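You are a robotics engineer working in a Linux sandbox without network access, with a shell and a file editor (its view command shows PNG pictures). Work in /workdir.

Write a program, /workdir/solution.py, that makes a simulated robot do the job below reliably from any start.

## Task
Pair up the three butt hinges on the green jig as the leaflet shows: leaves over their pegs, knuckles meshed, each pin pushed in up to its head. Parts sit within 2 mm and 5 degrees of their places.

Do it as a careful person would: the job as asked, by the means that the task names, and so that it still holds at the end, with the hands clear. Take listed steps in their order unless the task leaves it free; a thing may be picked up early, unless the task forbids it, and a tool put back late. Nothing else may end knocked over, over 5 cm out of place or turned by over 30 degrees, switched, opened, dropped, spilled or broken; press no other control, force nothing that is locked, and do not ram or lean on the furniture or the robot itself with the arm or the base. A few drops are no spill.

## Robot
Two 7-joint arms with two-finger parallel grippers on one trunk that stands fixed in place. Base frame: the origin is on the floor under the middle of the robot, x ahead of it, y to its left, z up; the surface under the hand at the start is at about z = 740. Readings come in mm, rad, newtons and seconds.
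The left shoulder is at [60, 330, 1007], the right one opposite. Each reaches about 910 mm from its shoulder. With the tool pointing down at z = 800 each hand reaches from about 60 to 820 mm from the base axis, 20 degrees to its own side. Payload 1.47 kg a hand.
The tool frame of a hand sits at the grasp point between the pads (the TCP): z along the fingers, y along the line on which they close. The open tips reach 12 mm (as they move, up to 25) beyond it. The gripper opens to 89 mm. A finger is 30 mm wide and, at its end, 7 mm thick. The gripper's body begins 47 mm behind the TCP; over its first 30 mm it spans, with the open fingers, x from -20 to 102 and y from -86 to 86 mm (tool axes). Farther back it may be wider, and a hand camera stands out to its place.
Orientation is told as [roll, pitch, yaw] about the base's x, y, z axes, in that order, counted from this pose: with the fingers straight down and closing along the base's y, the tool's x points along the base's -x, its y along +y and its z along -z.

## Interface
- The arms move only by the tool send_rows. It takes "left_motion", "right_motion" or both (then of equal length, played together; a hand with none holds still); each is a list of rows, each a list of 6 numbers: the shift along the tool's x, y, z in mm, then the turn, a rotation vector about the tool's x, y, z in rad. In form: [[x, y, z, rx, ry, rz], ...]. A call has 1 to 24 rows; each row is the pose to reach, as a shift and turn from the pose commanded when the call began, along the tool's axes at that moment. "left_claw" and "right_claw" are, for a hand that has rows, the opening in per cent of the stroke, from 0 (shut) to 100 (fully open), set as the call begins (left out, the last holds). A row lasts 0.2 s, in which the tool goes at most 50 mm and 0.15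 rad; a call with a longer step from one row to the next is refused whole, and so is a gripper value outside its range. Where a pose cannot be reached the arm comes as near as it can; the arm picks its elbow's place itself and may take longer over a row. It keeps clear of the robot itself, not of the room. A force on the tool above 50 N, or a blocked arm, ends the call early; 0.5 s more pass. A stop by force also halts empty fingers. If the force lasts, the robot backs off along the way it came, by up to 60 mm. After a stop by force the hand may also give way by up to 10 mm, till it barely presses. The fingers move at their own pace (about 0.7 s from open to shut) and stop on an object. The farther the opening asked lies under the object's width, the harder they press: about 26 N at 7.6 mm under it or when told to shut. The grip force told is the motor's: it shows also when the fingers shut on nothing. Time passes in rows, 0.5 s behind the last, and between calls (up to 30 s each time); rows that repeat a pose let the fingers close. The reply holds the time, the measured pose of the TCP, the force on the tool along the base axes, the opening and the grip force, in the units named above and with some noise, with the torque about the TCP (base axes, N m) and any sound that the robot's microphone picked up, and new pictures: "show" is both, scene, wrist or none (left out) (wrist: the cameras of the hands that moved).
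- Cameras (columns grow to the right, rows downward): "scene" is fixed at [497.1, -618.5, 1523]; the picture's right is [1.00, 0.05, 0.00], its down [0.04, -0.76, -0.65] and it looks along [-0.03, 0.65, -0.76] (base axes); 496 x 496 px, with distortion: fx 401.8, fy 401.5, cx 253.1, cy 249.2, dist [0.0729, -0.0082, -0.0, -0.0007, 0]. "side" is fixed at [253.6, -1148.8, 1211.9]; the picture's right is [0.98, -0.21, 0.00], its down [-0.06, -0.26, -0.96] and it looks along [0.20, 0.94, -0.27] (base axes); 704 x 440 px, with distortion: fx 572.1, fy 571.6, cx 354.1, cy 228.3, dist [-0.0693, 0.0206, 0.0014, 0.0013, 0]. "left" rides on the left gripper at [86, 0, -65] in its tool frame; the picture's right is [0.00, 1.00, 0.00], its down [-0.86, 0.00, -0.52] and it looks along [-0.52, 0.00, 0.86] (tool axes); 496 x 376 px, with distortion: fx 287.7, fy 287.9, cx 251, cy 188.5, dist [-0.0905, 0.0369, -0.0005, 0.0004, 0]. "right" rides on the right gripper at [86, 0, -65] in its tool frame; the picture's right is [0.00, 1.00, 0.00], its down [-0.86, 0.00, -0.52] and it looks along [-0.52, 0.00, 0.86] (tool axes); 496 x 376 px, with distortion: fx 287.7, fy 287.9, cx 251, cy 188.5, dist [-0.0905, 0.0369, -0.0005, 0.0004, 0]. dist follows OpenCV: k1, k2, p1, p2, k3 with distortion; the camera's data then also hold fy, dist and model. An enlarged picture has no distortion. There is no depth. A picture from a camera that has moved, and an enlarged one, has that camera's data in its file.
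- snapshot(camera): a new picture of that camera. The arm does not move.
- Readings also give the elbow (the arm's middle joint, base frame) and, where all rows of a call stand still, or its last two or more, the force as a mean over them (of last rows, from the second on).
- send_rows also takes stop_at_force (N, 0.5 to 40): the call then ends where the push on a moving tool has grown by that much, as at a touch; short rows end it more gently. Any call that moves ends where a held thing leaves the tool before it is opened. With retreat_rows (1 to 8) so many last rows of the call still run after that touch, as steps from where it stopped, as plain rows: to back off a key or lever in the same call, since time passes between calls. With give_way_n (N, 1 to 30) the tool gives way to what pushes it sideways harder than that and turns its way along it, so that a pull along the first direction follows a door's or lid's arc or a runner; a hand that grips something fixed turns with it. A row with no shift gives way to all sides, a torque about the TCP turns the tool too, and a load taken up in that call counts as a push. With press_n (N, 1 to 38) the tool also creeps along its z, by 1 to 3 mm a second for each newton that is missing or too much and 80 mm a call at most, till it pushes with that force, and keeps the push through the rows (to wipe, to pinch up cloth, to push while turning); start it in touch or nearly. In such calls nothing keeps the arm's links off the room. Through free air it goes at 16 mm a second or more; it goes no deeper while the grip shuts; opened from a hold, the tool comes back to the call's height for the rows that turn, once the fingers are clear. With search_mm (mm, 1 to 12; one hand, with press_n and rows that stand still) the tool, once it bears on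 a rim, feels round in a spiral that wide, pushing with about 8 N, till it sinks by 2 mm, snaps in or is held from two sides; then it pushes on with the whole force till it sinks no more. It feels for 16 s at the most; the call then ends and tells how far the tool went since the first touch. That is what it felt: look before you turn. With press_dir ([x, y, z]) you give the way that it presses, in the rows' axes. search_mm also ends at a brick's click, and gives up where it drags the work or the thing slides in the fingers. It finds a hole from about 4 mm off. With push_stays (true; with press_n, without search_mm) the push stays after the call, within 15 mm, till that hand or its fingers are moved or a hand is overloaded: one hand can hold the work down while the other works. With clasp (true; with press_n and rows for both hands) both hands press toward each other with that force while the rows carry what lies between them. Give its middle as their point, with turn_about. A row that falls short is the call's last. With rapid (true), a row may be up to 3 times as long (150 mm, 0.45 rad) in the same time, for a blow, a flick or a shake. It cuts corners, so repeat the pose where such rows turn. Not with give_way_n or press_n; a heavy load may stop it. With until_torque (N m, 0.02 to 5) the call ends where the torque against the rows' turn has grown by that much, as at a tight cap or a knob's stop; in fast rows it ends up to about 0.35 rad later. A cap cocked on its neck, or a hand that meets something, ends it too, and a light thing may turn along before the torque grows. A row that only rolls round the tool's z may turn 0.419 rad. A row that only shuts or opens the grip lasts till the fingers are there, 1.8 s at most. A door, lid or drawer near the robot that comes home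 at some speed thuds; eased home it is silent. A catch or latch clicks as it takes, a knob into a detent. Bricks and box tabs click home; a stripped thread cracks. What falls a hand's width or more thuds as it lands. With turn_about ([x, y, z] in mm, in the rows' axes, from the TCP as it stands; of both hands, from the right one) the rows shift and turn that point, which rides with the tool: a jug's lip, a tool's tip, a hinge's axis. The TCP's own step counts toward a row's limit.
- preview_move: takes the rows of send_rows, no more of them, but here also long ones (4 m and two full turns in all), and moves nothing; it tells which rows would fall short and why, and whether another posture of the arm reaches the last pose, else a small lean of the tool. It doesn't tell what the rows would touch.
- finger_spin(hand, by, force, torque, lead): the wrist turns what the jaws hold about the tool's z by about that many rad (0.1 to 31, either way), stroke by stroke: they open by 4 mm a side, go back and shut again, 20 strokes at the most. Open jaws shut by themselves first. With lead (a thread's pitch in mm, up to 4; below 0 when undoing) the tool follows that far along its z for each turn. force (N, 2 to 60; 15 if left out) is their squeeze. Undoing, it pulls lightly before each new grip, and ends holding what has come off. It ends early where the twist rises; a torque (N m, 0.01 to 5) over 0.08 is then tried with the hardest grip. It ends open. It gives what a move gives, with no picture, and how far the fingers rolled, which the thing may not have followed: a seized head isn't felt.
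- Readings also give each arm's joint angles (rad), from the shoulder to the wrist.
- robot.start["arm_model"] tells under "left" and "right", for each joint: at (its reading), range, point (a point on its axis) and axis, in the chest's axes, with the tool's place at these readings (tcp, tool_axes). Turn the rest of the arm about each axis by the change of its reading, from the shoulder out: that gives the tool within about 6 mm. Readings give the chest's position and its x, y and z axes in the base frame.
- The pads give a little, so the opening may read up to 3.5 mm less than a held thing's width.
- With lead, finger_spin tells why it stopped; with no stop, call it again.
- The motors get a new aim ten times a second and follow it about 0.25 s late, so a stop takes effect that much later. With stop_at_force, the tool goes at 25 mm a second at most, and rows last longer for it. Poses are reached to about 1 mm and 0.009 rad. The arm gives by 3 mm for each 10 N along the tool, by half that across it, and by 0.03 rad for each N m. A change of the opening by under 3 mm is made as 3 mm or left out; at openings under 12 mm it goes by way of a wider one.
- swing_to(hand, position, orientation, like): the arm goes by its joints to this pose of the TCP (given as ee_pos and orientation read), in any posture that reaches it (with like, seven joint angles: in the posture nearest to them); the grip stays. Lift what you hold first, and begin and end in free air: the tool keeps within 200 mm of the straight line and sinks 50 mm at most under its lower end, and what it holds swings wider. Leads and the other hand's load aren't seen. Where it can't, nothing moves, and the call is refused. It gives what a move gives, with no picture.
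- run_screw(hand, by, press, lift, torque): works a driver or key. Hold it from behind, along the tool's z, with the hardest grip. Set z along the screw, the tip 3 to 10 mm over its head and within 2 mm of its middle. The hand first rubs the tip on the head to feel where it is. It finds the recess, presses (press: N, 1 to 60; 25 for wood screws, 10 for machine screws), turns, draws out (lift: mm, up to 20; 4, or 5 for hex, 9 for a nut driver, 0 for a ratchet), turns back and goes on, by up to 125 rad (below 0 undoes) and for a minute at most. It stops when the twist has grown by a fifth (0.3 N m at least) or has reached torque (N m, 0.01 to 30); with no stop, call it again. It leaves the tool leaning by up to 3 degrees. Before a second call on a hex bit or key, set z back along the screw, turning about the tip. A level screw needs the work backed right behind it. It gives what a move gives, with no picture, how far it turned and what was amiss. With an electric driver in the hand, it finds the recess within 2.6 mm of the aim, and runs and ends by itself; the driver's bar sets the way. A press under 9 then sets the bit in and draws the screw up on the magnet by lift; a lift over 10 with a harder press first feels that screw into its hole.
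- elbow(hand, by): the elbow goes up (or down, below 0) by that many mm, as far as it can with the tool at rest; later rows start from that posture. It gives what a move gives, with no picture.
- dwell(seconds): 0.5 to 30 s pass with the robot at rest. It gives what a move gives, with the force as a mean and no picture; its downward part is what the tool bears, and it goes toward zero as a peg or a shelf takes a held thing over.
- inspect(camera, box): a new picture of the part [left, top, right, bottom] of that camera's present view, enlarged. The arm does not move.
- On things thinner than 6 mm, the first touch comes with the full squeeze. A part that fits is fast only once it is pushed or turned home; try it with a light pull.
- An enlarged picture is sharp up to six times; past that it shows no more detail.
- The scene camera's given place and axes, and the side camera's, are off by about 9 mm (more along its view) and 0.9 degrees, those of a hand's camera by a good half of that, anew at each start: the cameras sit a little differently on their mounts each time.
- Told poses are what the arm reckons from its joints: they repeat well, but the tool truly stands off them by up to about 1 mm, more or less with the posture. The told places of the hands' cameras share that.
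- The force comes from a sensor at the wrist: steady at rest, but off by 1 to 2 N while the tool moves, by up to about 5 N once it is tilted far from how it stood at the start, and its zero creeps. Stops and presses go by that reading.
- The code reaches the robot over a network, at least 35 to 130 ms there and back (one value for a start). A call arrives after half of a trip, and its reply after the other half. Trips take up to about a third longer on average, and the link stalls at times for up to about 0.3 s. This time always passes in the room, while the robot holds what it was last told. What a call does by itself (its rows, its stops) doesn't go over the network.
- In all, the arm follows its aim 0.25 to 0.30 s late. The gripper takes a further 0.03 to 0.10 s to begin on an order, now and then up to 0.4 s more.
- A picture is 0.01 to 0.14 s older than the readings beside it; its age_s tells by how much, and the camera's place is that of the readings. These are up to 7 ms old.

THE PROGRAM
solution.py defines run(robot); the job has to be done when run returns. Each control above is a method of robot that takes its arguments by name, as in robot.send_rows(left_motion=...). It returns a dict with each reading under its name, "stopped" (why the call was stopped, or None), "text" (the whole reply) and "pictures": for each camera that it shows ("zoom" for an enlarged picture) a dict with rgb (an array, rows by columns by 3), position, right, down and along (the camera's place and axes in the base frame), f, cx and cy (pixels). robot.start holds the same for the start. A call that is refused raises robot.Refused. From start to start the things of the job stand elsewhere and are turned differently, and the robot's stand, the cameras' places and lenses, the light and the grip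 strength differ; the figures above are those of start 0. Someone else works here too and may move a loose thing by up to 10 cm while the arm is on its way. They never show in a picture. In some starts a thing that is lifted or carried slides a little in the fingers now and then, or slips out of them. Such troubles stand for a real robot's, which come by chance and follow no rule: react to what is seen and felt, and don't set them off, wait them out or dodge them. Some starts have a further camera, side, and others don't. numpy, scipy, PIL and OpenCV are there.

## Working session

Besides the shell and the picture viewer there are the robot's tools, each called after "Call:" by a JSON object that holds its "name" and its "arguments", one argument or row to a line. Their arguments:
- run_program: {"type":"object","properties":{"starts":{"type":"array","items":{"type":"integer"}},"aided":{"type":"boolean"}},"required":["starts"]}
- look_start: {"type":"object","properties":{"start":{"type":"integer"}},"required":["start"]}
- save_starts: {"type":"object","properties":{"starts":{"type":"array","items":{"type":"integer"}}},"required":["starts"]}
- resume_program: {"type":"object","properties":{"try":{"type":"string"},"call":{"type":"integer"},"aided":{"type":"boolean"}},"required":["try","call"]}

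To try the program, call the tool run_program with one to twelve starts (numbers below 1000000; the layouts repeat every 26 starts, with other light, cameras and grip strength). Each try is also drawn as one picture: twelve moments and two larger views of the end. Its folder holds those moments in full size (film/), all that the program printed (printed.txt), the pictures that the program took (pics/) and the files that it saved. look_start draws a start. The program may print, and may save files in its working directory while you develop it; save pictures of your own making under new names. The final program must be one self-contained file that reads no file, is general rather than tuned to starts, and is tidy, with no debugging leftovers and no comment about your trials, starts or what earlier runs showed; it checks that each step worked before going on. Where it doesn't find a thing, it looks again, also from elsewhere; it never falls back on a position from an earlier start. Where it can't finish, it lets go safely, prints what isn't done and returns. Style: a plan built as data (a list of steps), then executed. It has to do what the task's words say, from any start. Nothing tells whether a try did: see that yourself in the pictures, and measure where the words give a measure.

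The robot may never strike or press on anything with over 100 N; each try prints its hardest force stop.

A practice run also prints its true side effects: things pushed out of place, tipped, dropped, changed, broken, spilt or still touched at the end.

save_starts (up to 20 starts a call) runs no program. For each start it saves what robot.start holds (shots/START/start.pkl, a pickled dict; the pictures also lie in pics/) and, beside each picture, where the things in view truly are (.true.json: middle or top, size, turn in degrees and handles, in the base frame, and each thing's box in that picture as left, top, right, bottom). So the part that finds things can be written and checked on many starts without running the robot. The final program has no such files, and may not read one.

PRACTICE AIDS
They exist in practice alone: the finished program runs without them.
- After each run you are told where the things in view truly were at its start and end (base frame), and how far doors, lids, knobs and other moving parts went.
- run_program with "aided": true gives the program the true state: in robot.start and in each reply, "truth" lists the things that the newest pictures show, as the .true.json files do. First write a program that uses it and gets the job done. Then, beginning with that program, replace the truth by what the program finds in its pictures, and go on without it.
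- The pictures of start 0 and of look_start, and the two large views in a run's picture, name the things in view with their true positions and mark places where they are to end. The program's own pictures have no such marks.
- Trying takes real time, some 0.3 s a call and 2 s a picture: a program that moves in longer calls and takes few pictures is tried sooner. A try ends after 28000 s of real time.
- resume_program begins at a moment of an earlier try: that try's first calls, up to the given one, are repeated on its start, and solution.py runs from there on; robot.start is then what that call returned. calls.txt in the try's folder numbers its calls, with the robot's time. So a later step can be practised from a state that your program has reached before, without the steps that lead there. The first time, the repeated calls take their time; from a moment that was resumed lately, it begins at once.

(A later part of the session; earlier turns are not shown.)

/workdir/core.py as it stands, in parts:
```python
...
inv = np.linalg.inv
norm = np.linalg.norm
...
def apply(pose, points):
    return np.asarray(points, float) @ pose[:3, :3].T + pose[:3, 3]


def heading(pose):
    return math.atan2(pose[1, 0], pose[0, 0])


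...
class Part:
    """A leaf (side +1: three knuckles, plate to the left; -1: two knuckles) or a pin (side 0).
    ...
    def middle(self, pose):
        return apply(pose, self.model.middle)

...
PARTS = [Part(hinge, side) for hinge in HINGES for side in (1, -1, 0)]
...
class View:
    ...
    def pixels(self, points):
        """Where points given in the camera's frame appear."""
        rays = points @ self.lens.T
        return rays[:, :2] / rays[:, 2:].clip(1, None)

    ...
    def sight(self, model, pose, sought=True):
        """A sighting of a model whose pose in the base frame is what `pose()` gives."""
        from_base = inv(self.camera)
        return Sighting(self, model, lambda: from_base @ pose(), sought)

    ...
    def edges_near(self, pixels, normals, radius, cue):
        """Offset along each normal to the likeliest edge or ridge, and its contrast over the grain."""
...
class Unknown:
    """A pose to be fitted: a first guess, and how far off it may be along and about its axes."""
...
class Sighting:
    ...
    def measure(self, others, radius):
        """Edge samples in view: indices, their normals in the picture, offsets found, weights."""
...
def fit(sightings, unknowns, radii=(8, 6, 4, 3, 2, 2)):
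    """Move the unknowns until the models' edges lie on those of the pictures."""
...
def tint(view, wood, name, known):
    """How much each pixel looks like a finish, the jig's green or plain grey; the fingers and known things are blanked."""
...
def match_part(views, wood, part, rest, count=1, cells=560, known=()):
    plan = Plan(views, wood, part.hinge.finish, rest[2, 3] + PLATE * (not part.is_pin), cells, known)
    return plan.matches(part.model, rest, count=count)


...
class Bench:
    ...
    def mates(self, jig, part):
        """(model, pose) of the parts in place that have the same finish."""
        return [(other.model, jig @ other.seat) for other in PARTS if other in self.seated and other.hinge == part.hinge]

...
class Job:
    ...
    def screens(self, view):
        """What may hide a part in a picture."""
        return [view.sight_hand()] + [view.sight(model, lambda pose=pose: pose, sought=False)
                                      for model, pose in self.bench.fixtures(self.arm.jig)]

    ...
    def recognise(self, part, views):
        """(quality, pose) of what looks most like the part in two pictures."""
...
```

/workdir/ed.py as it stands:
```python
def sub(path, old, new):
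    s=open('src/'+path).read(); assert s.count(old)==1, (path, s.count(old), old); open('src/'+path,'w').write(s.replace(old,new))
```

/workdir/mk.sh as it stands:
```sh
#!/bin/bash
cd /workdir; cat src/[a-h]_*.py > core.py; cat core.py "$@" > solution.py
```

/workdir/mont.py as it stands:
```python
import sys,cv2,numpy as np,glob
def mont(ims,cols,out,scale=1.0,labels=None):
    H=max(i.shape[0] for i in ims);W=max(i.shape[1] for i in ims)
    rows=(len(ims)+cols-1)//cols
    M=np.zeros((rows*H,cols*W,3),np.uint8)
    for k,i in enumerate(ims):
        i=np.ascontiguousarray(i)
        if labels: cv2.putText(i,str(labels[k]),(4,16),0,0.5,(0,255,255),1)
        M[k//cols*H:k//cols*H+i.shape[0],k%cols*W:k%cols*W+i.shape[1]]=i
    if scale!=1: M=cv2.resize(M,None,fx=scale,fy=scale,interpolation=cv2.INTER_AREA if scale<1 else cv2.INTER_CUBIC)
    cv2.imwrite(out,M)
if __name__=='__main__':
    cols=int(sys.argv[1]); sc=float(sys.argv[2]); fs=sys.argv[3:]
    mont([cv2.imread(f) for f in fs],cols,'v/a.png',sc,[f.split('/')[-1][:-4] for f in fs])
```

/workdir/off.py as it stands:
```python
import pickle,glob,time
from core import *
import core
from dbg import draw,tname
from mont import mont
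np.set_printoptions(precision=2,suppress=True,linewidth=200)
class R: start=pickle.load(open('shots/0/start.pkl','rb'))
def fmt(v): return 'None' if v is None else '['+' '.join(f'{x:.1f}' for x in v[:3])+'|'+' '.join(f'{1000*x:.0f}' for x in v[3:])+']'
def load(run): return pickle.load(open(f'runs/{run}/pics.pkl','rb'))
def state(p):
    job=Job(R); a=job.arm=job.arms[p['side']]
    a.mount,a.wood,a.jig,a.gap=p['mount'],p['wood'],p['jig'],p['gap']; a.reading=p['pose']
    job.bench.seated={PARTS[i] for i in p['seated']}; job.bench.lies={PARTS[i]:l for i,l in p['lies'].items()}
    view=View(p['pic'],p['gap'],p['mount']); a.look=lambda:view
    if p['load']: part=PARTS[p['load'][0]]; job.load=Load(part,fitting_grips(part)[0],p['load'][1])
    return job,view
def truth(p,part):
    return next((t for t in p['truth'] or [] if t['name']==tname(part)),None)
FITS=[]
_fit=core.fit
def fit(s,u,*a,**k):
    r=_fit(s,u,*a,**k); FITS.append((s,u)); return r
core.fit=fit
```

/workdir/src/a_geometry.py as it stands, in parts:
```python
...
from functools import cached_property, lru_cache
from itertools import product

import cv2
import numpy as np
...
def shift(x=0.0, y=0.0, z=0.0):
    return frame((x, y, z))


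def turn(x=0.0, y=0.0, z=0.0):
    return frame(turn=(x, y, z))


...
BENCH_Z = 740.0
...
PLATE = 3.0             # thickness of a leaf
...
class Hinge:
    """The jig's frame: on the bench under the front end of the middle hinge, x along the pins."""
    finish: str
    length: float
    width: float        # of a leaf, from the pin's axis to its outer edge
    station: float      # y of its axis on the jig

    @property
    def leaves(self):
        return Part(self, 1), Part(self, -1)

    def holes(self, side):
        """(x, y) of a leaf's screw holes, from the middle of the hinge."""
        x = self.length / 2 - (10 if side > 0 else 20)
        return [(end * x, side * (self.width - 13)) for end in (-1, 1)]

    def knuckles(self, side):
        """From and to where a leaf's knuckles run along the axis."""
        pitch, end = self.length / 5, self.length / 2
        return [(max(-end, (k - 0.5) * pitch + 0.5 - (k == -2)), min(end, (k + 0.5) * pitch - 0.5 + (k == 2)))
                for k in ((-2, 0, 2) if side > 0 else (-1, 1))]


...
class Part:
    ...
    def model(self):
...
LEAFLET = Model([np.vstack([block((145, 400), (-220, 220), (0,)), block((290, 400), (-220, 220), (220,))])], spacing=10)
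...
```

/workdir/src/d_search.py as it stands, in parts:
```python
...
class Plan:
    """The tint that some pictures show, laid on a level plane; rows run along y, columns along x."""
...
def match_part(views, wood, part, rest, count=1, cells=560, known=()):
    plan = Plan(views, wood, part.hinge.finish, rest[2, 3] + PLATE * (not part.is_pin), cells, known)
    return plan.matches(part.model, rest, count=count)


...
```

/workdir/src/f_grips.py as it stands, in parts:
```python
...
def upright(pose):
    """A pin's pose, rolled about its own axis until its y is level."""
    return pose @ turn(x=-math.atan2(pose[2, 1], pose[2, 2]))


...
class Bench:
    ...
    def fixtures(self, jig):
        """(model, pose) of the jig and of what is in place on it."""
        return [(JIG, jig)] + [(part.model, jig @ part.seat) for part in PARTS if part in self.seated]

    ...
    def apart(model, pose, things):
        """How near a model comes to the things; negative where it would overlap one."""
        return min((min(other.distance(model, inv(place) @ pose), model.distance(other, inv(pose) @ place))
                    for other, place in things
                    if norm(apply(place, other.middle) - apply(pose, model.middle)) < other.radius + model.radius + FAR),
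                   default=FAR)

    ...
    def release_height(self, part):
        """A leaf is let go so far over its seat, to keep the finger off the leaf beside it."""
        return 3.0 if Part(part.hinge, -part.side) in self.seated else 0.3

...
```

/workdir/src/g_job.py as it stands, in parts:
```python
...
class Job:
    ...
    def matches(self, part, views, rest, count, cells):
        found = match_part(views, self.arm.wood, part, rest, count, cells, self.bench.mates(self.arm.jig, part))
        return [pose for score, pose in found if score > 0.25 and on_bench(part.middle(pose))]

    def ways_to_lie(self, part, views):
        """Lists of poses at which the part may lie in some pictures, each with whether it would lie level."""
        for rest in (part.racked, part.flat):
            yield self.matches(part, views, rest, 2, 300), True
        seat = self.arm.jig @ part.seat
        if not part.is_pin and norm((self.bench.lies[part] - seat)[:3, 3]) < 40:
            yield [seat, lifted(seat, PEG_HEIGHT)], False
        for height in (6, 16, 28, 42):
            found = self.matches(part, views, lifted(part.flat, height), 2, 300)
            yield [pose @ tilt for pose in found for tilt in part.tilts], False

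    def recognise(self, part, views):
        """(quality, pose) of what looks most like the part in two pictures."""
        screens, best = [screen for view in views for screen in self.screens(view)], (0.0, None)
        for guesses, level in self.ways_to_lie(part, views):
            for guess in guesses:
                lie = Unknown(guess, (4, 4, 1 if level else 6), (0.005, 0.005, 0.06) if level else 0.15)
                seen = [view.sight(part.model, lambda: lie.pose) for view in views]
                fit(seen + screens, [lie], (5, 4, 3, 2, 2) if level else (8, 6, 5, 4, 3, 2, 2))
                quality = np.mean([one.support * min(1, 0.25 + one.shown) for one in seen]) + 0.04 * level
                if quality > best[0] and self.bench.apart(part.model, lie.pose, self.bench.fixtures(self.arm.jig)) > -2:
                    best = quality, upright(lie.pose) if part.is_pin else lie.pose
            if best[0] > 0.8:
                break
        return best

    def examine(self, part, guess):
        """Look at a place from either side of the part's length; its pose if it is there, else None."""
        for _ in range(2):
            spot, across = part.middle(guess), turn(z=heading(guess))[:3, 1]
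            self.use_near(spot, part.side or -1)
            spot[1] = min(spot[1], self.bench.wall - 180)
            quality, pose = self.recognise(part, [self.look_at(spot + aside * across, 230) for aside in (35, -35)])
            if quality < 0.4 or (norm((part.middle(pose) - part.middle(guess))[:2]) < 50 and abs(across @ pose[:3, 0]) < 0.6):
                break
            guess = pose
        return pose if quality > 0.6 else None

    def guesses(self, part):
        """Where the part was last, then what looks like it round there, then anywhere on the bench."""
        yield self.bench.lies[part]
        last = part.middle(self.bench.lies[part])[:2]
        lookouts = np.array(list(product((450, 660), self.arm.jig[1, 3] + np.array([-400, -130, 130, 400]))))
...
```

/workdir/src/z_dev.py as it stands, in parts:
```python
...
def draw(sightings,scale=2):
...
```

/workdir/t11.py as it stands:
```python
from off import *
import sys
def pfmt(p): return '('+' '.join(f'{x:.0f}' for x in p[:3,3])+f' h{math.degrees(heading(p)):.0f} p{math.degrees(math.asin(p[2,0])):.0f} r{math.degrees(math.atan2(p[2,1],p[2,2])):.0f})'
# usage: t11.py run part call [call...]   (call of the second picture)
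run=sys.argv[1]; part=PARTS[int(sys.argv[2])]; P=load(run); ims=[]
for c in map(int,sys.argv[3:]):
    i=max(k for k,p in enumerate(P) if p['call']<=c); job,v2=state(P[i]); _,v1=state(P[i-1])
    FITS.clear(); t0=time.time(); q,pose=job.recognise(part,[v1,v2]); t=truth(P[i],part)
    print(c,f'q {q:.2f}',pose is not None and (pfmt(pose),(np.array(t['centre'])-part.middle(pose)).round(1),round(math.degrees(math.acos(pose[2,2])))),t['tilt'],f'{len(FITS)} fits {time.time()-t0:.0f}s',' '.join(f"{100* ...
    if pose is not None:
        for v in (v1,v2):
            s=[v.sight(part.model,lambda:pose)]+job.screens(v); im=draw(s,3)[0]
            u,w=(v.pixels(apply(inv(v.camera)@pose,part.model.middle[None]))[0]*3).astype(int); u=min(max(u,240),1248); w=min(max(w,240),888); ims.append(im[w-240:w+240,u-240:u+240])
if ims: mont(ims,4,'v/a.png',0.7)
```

```bash
cd /workdir; cat > t14.py <<'EOF'
# best right and best wrong fit for some cases
from off import *
import sys
D=pickle.load(open('ds.pkl','rb')); ims=[]
for a in sys.argv[1:]:
    d=next(d for d in D if f"{d['run']}:{d['part']}:{d['call']}"==a); part=PARTS[d['part']]; job,v2=state(d['pics'][1]); _,v1=state(d['pics'][0]); FITS.clear()
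    job.bench.handled={part}|job.bench.seated; job.bench.racks={p:l for p,l in job.bench.lies.items() if p not in job.bench.handled}
    job.recognise(part,[v1,v2]); t=d['truth']; best={}
    for s,u in FITS:
        pose=u[0].pose; e=np.array(t['centre'])-part.middle(pose); tilt=math.degrees(math.acos(pose[2,2]))
        good=bool(norm(e)<8 and abs(tilt-t['tilt'])<10); q=np.mean([x.support for x in s[:2]])
        if q>best.get(good,(0,))[0]: best[good]=q,pose,tilt,e
    for good in (True,False):
        if good not in best: print(a,good,'none'); ims+= [np.zeros((400,400,3),np.uint8)]*2; continue
        q,pose,tilt,e=best[good]; print(a,good,f'{q:.2f} tilt {tilt:.0f}',e.round(1))
        for v in (v1,v2):
            im=draw([v.sight(part.model,lambda:pose)]+job.screens(v),3)[0]
            u,w=(v.pixels(apply(inv(v.camera),np.array(t['centre'])[None]))[0]*3).astype(int); u=min(max(u,200),1288); w=min(max(w,200),928); ims.append(im[w-200:w+200,u-200:u+200])
mont(ims,4,'v/a.png',0.85)
EOF
python t14.py 030_start0:6:295 035_start12:1:132 035_start6:1:121
```

```text
030_start0:6:295 True 0.78 tilt 9 [ 0.3 -0.3 -1.4]
030_start0:6:295 False 0.79 tilt 178 [ 0.6 -0.4  2. ]
035_start12:1:132 True 0.70 tilt 19 [-0.   0.  -0.5]
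035_start12:1:132 False 0.76 tilt 162 [3.3 0.2 9.6]
035_start6:1:121 True 0.76 tilt 20 [-0.6  0.1  0.5]
035_start6:1:121 False 0.80 tilt 160 [-3.7  0.1  9. ]
```

View /workdir/v/a.png

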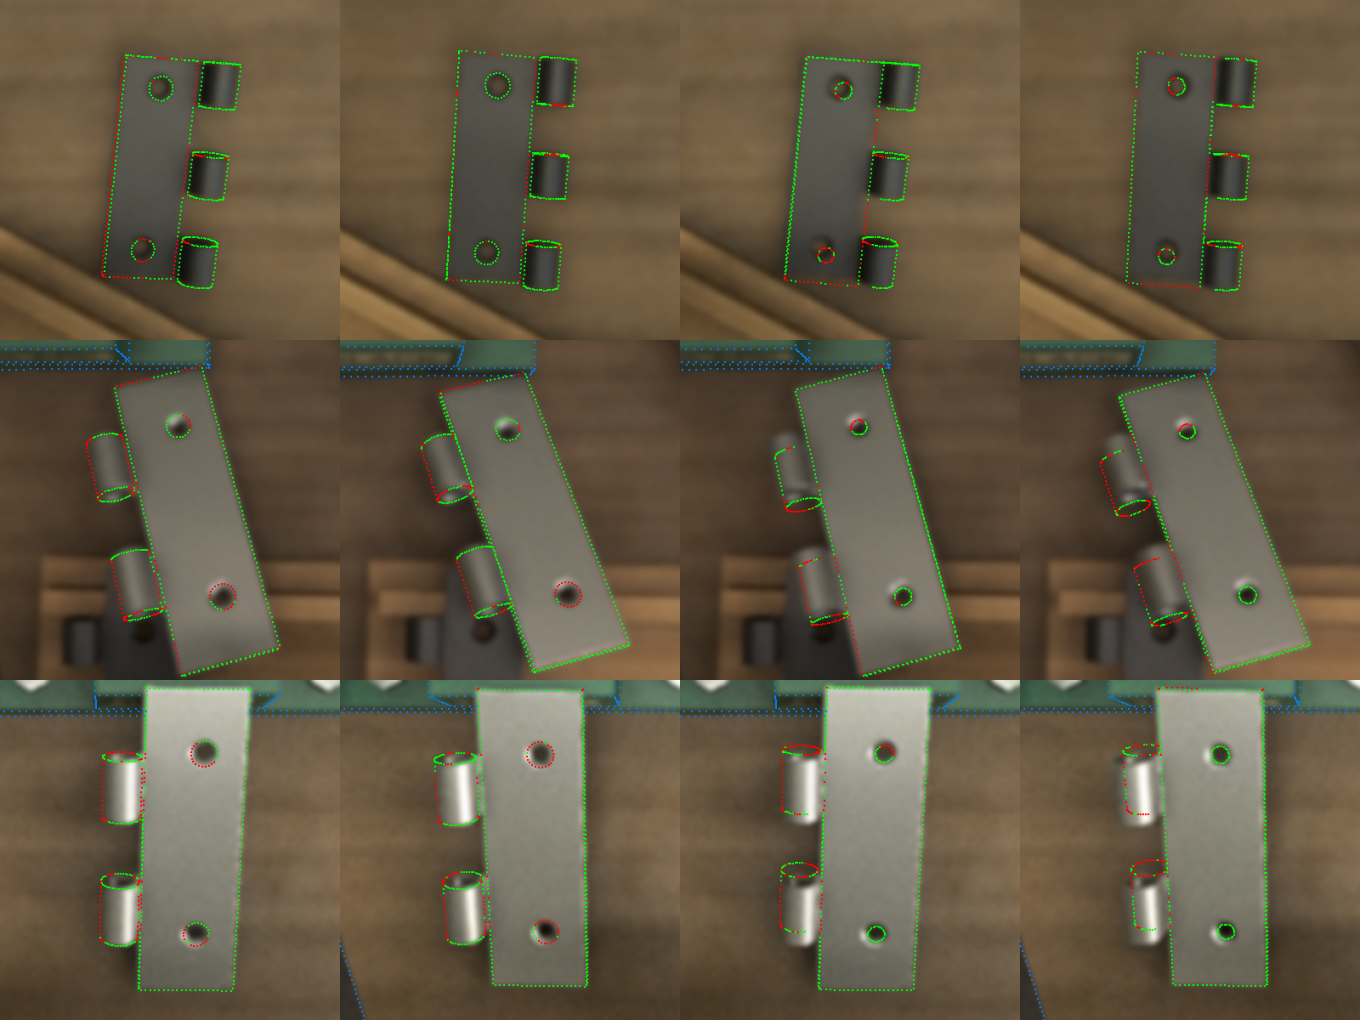

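```bash
cd /workdir; cat > t15.py <<'EOF'
from off import *
import sys,multiprocessing as mp
cv2.setNumThreads(1)
D=[d for d in pickle.load(open('ds.pkl','rb')) if d['kind'] in ('plain','odd') and d['truth']['tilt']<2 and d['part']%3<2]
def one(i):
    d=D[i]; part=PARTS[d['part']]; part=Part(part.hinge,-part.side); job,v2=state(d['pics'][1]); _,v1=state(d['pics'][0])
    job.bench.seated.discard(part)
    return round(job.recognise(part,[v1,v2])[0],2)
with mp.Pool(2) as p: print(sorted(map(float,p.map(one,range(len(D)),1))))
EOF
export OMP_NUM_THREADS=1 OPENBLAS_NUM_THREADS=1; time python t15.py
```

```text
[0.44, 0.51, 0.56, 0.57, 0.61, 0.61, 0.62, 0.62, 0.62, 0.64, 0.64, 0.65, 0.65, 0.66, 0.66, 0.66, 0.66, 0.67, 0.67, 0.67, 0.67, 0.68, 0.69, 0.69, 0.69, 0.7, 0.7, 0.71, 0.74, 0.74, 0.75, 0.75, 0.79, 0.83, 0.83, 0.83, 0.84, 0.85, 0.87]
real	1m18.311s
user	2m33.925s
sys	0m0.405s
```

```bash
cd /workdir; cat > t16.py <<'EOF'
# group supports of all fits, labelled right / wrong
from off import *
import sys,multiprocessing as mp
cv2.setNumThreads(1)
D=[d for d in pickle.load(open('ds.pkl','rb')) if d['kind'] in ('plain','odd') and d['part']%3<2]
def groups(s,all_):
    r=s.measure(all_,2)
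    if not r: return [0,1e-9,0,1e-9,0,1e-9,s.shown]
    index,normals,offsets,w=r; m=s.model; pts=m.points[index]; pose=s.place()
    pix=s.view.pixels(apply(pose,pts)); al=s.view.pixels(apply(pose,pts+0.01*m.tangents[index]))-pix; L=norm(al,axis=1)
    o,c=s.view.edges_near(pix,normals,2,'colour'); ok=(abs(o)<.9)&(c>1.5); W=m.weights[index]**2*np.minimum(L/L.mean(),1)
    kn=abs(pts[:,1])<6.5; hole=~kn&(m.normals[0][index]==m.normals[1][index]).all(1); pl=~kn&~hole
    return [x for g in (kn,pl,hole) for x in ((W*ok)[g].sum(),W[g].sum()+1e-9)]+[s.shown]
def one(i):
    d=D[i]; out=[]
    for sib in (0,1):
        part=PARTS[d['part']]; part=Part(part.hinge,-part.side) if sib else part; job,v2=state(d['pics'][1]); _,v1=state(d['pics'][0]); FITS.clear()
        job.bench.seated.discard(part); job.recognise(part,[v1,v2]); t=d['truth']
        for s,u in FITS:
            pose=u[0].pose; e=np.array(t['centre'])-part.middle(pose); tilt=math.degrees(math.acos(pose[2,2]))
            if sib and norm(e[:2])>20: continue
            good=not sib and norm(e)<(4 if t['tilt']<30 else 8) and abs(tilt-t['tilt'])<10
            out.append(('good' if good else 'sib' if sib else 'flip' if (tilt>90)!=(t['tilt']>90) else 'off',np.array([groups(x,s) for x in s[:2]])))
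    return f"{d['run']}:{d['part']}:{d['call']}",out
with mp.Pool(2) as p: pickle.dump(p.map(one,range(len(D)),1),open('t16.pkl','wb'))
EOF
export OMP_NUM_THREADS=1 OPENBLAS_NUM_THREADS=1; time python t16.py; cat > t17.py <<'EOF'
import pickle,numpy as np
R=pickle.load(open('t16.pkl','rb'))
def sc(g,wk,wh): 
    return np.mean((wk*g[:,0]+g[:,2]+wh*g[:,4])/(wk*g[:,1]+g[:,3]+wh*g[:,5])*np.minimum(1,.25+g[:,6]))
for wk,wh in ((1,1),(2,1),(3,1),(3,0),(5,1),(100,1)):
    M={k:[] for k in('sib','flip')}; G=[]; S=[]
    for n,o in R:
        b={k:max([sc(g,wk,wh) for l,g in o if l==k],default=None) for k in('good','sib','flip')}
        if b['good'] is None: continue
        G.append(b['good'])
        if b['sib']: S.append(b['sib'])
        for k in M:
            if b[k] is not None: M[k].append(b['good']-b[k])
    print(wk,wh,'good',np.sort(G)[:8].round(2),'sib',np.sort(S)[-6:].round(2),'flip margin',np.sort(M['flip'])[:8].round(2),'sib margin',np.sort(M['sib'])[:4].round(2))
EOF
python t17.py
```

```text
multiprocessing.pool.RemoteTraceback: 
"""
Traceback (most recent call last):
  File "/workdir/t16.py", line 20, in one
    pose=u[0].pose; e=np.array(t['centre'])-part.middle(pose); tilt=math.degrees(math.acos(pose[2,2]))
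                                                                                 ~~~~~~~~~^^^^^^^^^^^
ValueError: math domain error
"""

The above exception was the direct cause of the following exception:

Traceback (most recent call last):
  File "/workdir/t16.py", line 25, in <module>
    with mp.Pool(2) as p: pickle.dump(p.map(one,range(len(D)),1),open('t16.pkl','wb'))
                                      ~~~~~^^^^^^^^^^^^^^^^^^^^^
ValueError: math domain error

real	5m43.833s
user	11m16.209s
sys	0m0.738s
Traceback (most recent call last):
  File "/workdir/t17.py", line 2, in <module>
    R=pickle.load(open('t16.pkl','rb'))
                  ~~~~^^^^^^^^^^^^^^^^
FileNotFoundError: [Errno 2] No such file or directory: 't16.pkl'
```

```bash
cd /workdir; sed -i 's/math.acos(pose\[2,2\])/math.acos(np.clip(pose[2,2],-1,1))/' t16.py t13.py t14.py t11.py; cp core.py core_old.py; export OMP_NUM_THREADS=1 OPENBLAS_NUM_THREADS=1; time python t16.py; python t17.py
```

```text
1 1 good [0.14 0.18 0.18 0.19 0.19 0.2  0.21 0.21] sib [0.59 0.69 0.7  0.83 0.86 0.87] flip margin [0. 0. 0. 0. 0. 0. 0. 0.] sib margin [-0.62 -0.49 -0.46 -0.32]
2 1 good [0.17 0.19 0.19 0.2  0.21 0.21 0.22 0.22] sib [0.61 0.76 0.76 0.82 0.84 0.85] flip margin [0. 0. 0. 0. 0. 0. 0. 0.] sib margin [-0.62 -0.46 -0.44 -0.34]
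3 1 good [0.19 0.19 0.19 0.19 0.21 0.22 0.22 0.22] sib [0.62 0.79 0.79 0.81 0.83 0.84] flip margin [0. 0. 0. 0. 0. 0. 0. 0.] sib margin [-0.63 -0.45 -0.42 -0.34]
3 0 good [0.19 0.19 0.19 0.2  0.2  0.22 0.22 0.22] sib [0.62 0.81 0.81 0.82 0.82 0.84] flip margin [0. 0. 0. 0. 0. 0. 0. 0.] sib margin [-0.62 -0.43 -0.4  -0.35]
5 1 good [0.16 0.19 0.19 0.19 0.2  0.21 0.22 0.22] sib [0.63 0.8  0.81 0.83 0.83 0.83] flip margin [0. 0. 0. 0. 0. 0. 0. 0.] sib margin [-0.65 -0.43 -0.4  -0.35]
100 1 good [0.04 0.12 0.18 0.19 0.19 0.19 0.2  0.22] sib [0.77 0.78 0.78 0.8  0.9  0.9 ] flip margin [0. 0. 0. 0. 0. 0. 0. 0.] sib margin [-0.75 -0.37 -0.36 -0.34]
real	5m39.173s
user	11m8.984s
sys	0m0.713s
```

```bash
cd /workdir; python - <<'EOF'
s=open('t16.py').read()
s=s.replace("np.array([groups(x,s) for x in s[:2]])","np.array([groups(v.sight(part.model,lambda:pose),s[2:]) for v in (v1,v2)])")
s=s.replace("if sib and norm(e[:2])>20: continue","if norm(e[:2])>20 or np.mean([x.support for x in s[:2]])<0.4: continue")
s=s.replace("for sib in (0,1):","for sib in ((0,1) if d['truth']['tilt']<2 and i%2 else (0,)):")
open('t16.py','w').write(s)
EOF
export OMP_NUM_THREADS=1 OPENBLAS_NUM_THREADS=1; time python t16.py; python t17.py
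```

```text
1 1 good [0.57 0.58 0.58 0.66 0.67 0.68 0.73 0.73] sib [0.62 0.63 0.65 0.68 0.71 0.71] flip margin [-0.07 -0.05 -0.04 -0.04 -0.03 -0.03 -0.03 -0.02] sib margin [0.1  0.15 0.17 0.19]
2 1 good [0.54 0.57 0.59 0.64 0.66 0.68 0.69 0.7 ] sib [0.64 0.65 0.67 0.7  0.7  0.75] flip margin [-0.05 -0.05 -0.04 -0.03 -0.01 -0.01 -0.01 -0.  ] sib margin [0.06 0.14 0.14 0.14]
3 1 good [0.53 0.56 0.59 0.63 0.66 0.66 0.66 0.66] sib [0.64 0.64 0.71 0.72 0.74 0.78] flip margin [-0.07 -0.04 -0.03 -0.02 -0.02 -0.01  0.    0.  ] sib margin [0.04 0.11 0.11 0.11]
3 0 good [0.55 0.56 0.6  0.65 0.66 0.67 0.67 0.68] sib [0.67 0.68 0.75 0.75 0.79 0.81] flip margin [-0.07 -0.04 -0.04 -0.02 -0.01 -0.01 -0.01 -0.01] sib margin [0.01 0.07 0.07 0.08]
5 1 good [0.51 0.54 0.6  0.61 0.62 0.62 0.62 0.65] sib [0.66 0.66 0.74 0.76 0.79 0.81] flip margin [-0.11 -0.05 -0.04 -0.03 -0.01 -0.   -0.    0.01] sib margin [0.02 0.07 0.07 0.08]
100 1 good [0.46 0.49 0.53 0.53 0.57 0.6  0.63 0.63] sib [0.72 0.75 0.78 0.89 0.9  0.91] flip margin [-0.14 -0.13 -0.12 -0.09 -0.06 -0.04 -0.03 -0.02] sib margin [-0.06 -0.05 -0.04 -0.03]
real	2m40.560s
user	5m16.202s
sys	0m0.273s
```

```bash
cd /workdir; cp -r src old/src_035; cat > e2.py <<'EOF'
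from ed import sub
# slanted looks, rivals, steep lies
sub('d_search.py',"""    plan = Plan(views, wood, part.hinge.finish, rest[2, 3] + PLATE * (not part.is_pin), cells, known)
""","""    plan = Plan(views, wood, part.hinge.finish, apply(rest, part.model.points)[:, 2].mean(), cells, known)
""")
sub('g_job.py',"""            yield [pose @ tilt for pose in found for tilt in part.tilts], False

    def recognise(self, part, views):
        \"\"\"(quality, pose) of what looks most like the part in two pictures.\"\"\"
        screens, best = [screen for view in views for screen in self.screens(view)], (0.0, None)
        for guesses, level in self.ways_to_lie(part, views):
            for guess in guesses:
                lie = Unknown(guess, (4, 4, 1 if level else 6), (0.005, 0.005, 0.06) if level else 0.15)
                seen = [view.sight(part.model, lambda: lie.pose) for view in views]
                fit(seen + screens, [lie], (5, 4, 3, 2, 2) if level else (8, 6, 5, 4, 3, 2, 2))
                quality = np.mean([one.support * min(1, 0.25 + one.shown) for one in seen]) + 0.04 * level
                if quality > best[0] and self.bench.apart(part.model, lie.pose, self.bench.fixtures(self.arm.jig)) > -2:
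                    best = quality, upright(lie.pose) if part.is_pin else lie.pose
            if best[0] > 0.8:
                break
        return best
""","""            yield [pose @ tilt for pose in found for tilt in part.tilts], False
        if not part.is_pin:
            for height, roll in product((20, 32), (1.1, -1.1, 1.9, -1.9, 2.3, -2.3)):
                on_edge = shift(z=BENCH_Z + height) @ turn(x=roll) @ shift(*-part.model.middle)
                yield self.matches(part, views, on_edge, 1, 300), False

    def likeness(self, part, views, guesses, level=False):
        \"\"\"(quality, pose) of the part's best fit to some pictures, starting from each of the guesses.\"\"\"
        screens, best = [screen for view in views for screen in self.screens(view)], (0.0, None)
        fixed = self.bench.fixtures(self.arm.jig) + [(LEAFLET, self.arm.jig)]
        for guess in guesses:
            lie = Unknown(guess, (4, 4, 1 if level else 6), (0.005, 0.005, 0.06) if level else 0.15)
            seen = [view.sight(part.model, lambda: lie.pose) for view in views]
            fit(seen + screens, [lie], (5, 4, 3, 2, 2) if level else (8, 6, 5, 4, 3, 2, 2))
            quality = np.mean([one.support * min(1, 0.25 + one.shown) for one in seen]) + 0.04 * level
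            if quality > best[0] and self.bench.apart(part.model, lie.pose, fixed) > -2:
                best = quality, upright(lie.pose) if part.is_pin else lie.pose
        return best

    def recognise(self, part, views):
        \"\"\"(quality, pose) of what looks most like the part, unless that looks even more like the other leaf.\"\"\"
        best = 0.0, None
        for guesses, level in self.ways_to_lie(part, views):
            best = max(best, self.likeness(part, views, guesses, level), key=itemgetter(0))
            if best[0] > 0.8:
                return best
        if part.is_pin or best[0] < 0.3:
            return best
        for _ in range(2):
            best = max(best, self.likeness(part, views, [best[1] @ tilt for tilt in part.tilts]), key=itemgetter(0))
        rival = self.likeness(part.other_leaf, views, [best[1] @ tilt @ turn(z=math.pi) for tilt in part.tilts])
        return best if rival[0] < best[0] + 0.05 else (0.0, None)
""")
sub('a_geometry.py',"from itertools import product\n","from itertools import product\nfrom operator import itemgetter\n")
sub('a_geometry.py',"""    @property
    def seat(self):""","""    @property
    def other_leaf(self):
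        return Part(self.hinge, -self.side)

    @property
    def seat(self):""")
sub('f_grips.py',"Part(part.hinge, -part.side) in self.seated","part.other_leaf in self.seated")
EOF
python e2.py; ./mk.sh; export OMP_NUM_THREADS=1 OPENBLAS_NUM_THREADS=1; time python t13.py odd,plain,absent,far "d['kind']=='plain' or d['run']>'035'"
```

```text
035_start12:0:55 odd ok q 0.69 tilt 20 got 19 e [ 0. -1.  1.] 77 fits
035_start12:1:132 odd WRONG q 0.78 tilt 20 got 161 e [ 3. -0.  9.] 66 fits
035_start12:1:143 odd WRONG q 0.77 tilt 20 got 160 e [ 3. -0.  8.] 66 fits
035_start2:1:101 odd ok q 0.62 tilt 40 got 35 e [-0.  0. -4.] 73 fits
035_start2:1:180 odd none q 0.00 tilt 104  8 fits
035_start2:1:264 odd none q 0.39 tilt 104 got 7 e [ -0. -54. -12.] 27 fits
035_start2:1:347 odd none q 0.00 tilt 104  8 fits
035_start4:3:253 absent WRONG q 0.61 tilt 120 got 0 e [265. 310.   3.] 61 fits
035_start4:3:565 far none q 0.55 tilt 120 got 12 e [-50.  45. -15.] 48 fits
035_start6:1:121 odd WRONG q 0.81 tilt 20 got 160 e [-4.  0.  9.] 69 fits
[(('absent', 'WRONG'), 1), (('absent', 'none'), 6), (('absent', 'ok'), 1), (('far', 'none'), 2), (('far', 'ok'), 6), (('odd', 'WRONG'), 3), (('odd', 'none'), 3), (('odd', 'ok'), 27), (('plain', 'ok'), 20)] time {'far': np.float64(12.2), 'odd': np.float64(6.0), 'absent': np.float64(9.2), 'plain': np.float64(0.5)}
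real	3m13.108s
user	6m20.180s
sys	0m0.305s
```

```bash
cd /workdir; cat > t18.py <<'EOF'
from off import *
D=pickle.load(open('ds.pkl','rb')); ims=[]
for a in ('035_start2:1:180','035_start2:1:264'):
    d=next(d for d in D if f"{d['run']}:{d['part']}:{d['call']}"==a); part=PARTS[d['part']]; job,v2=state(d['pics'][1]); _,v1=state(d['pics'][0])
    for height, roll in product((20, 32), (1.1, -1.1, 1.9, -1.9, 2.3, -2.3)):
        rest=shift(z=BENCH_Z + height) @ turn(x=roll) @ shift(*-part.model.middle)
        f=match_part([v1,v2],job.arm.wood,part,rest,2,300,job.bench.mates(job.arm.jig,part))
        print(height,roll,[(round(s,2),(part.middle(p)-d['truth']['centre']).round().tolist(),round(heading(p),1),round(job.likeness(part,[v1,v2],[p])[0],2)) for s,p in f if norm(part.middle(p)-d['truth']['centre'])<40])
    ims.append((255*tint(v1,job.arm.wood,'steel',job.bench.mates(job.arm.jig,part))).astype('uint8')[...,None].repeat(3,2)); ims.append(v1.image[...,::-1].astype('uint8'))
mont(ims[:2],2,'v/a.png',1)
EOF
python t18.py | sed 's/np.float64//g'
```

```text
20 1.1 [(0.28, [5.0, -6.0, -11.0], 3.1, 0.0)]
20 -1.1 [(0.24, [7.0, -14.0, -11.0], 3.1, 0.0), (0.15, [-29.0, 1.0, -11.0], -0.8, 0.0)]
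20 1.9 [(0.32, [4.0, -11.0, -11.0], -0.1, 0.0)]
20 -1.9 [(0.14, [-1.0, -3.0, -11.0], -0.1, 0.0)]
20 2.3 [(0.24, [4.0, -17.0, -11.0], -0.1, 0.0), (0.16, [25.0, -3.0, -11.0], 3.1, 0.0)]
20 -2.3 [(0.24, [7.0, -11.0, -11.0], -0.1, 0.0)]
32 1.1 [(0.35, [0.0, -4.0, 1.0], 3.1, 0.0), (0.22, [25.0, -10.0, 1.0], -0.1, 0.0)]
32 -1.1 [(0.28, [5.0, -13.0, 1.0], 3.1, 0.0)]
32 1.9 [(0.34, [-0.0, -10.0, 1.0], -0.1, 0.0), (0.18, [23.0, 0.0, 1.0], 3.1, 0.0)]
32 -1.9 [(0.21, [6.0, -3.0, 1.0], -0.1, 0.0)]
32 2.3 [(0.23, [-2.0, -15.0, 1.0], -0.1, 0.0), (0.2, [19.0, -1.0, 1.0], 3.1, 0.0)]
32 -2.3 [(0.26, [4.0, -10.0, 1.0], -0.1, 0.0), (0.16, [29.0, -11.0, 1.0], 3.1, 0.0)]
20 1.1 [(0.29, [5.0, -7.0, -11.0], 3.1, 0.0)]
20 -1.1 [(0.25, [7.0, -15.0, -11.0], 3.1, 0.0)]
20 1.9 [(0.32, [4.0, -11.0, -11.0], -0.1, 0.0)]
20 -1.9 [(0.15, [5.0, -4.0, -11.0], -0.1, 0.0)]
20 2.3 [(0.24, [4.0, -17.0, -11.0], -0.1, 0.0), (0.17, [26.0, -4.0, -11.0], 3.1, 0.0)]
20 -2.3 [(0.24, [7.0, -12.0, -11.0], -0.1, 0.0)]
32 1.1 [(0.35, [0.0, -3.0, 1.0], 3.1, 0.0), (0.23, [25.0, -9.0, 1.0], -0.1, 0.0)]
32 -1.1 [(0.28, [5.0, -14.0, 1.0], 3.1, 0.0)]
32 1.9 [(0.34, [-0.0, -9.0, 1.0], -0.1, 0.0), (0.19, [24.0, -1.0, 1.0], 3.1, 0.0)]
32 -1.9 [(0.22, [4.0, -3.0, 1.0], -0.1, 0.0)]
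32 2.3 [(0.23, [-1.0, -15.0, 1.0], -0.1, 0.0), (0.2, [18.0, 2.0, 1.0], 3.1, 0.0)]
32 -2.3 [(0.27, [5.0, -10.0, 1.0], -0.1, 0.0), (0.16, [30.0, -11.0, 1.0], 3.1, 0.0)]
```

View /workdir/v/a.png

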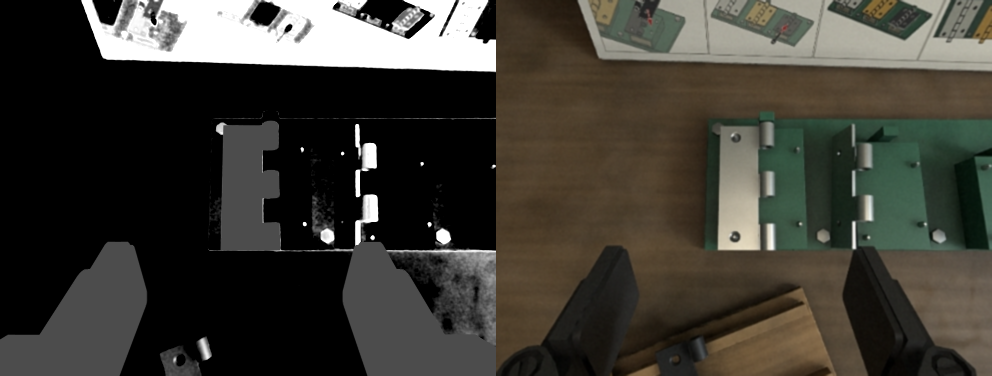

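```bash
cd /workdir; cat > e2.py <<'EOF'
from ed import sub
sub('g_job.py',"""                yield self.matches(part, views, on_edge, 1, 300), False
""","""                found = self.matches(part, views, on_edge, 1, 300)
                yield [shift(y=aside) @ pose for pose in found for aside in (0, 8, -8)], False
""")
sub('g_job.py',"""        rival = self.likeness(part.other_leaf, views, [best[1] @ tilt @ turn(z=math.pi) for tilt in part.tilts])
        return best if rival[0] < best[0] + 0.05 else (0.0, None)
""","""        other = part.other_leaf
        rivals = [pose for pose in self.matches(other, views, other.racked, 2, 300)
                  if norm(other.middle(pose) - part.middle(best[1])) < 30]
        return best if self.likeness(other, views, rivals, level=True)[0] < best[0] + 0.05 else (0.0, None)
""")
EOF
python e2.py; ./mk.sh; export OMP_NUM_THREADS=1 OPENBLAS_NUM_THREADS=1; time python t13.py odd,plain,absent,far "d['run']>'035' and (d['kind']=='absent' or d['truth']['tilt']>100)"
```

```text
035_start4:3:459 far WRONG q 0.69 tilt 120 got 62 e [-0.  9. -4.] 82 fits
035_start4:3:565 far none q 0.55 tilt 120 got 12 e [-50.  45. -15.] 49 fits
[(('absent', 'none'), 7), (('absent', 'ok'), 1), (('far', 'WRONG'), 1), (('far', 'none'), 1), (('far', 'ok'), 6), (('odd', 'ok'), 9)] time {'absent': np.float64(10.6), 'far': np.float64(13.3), 'odd': np.float64(7.0)}
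real	2m14.017s
user	4m15.136s
sys	0m0.278s
```

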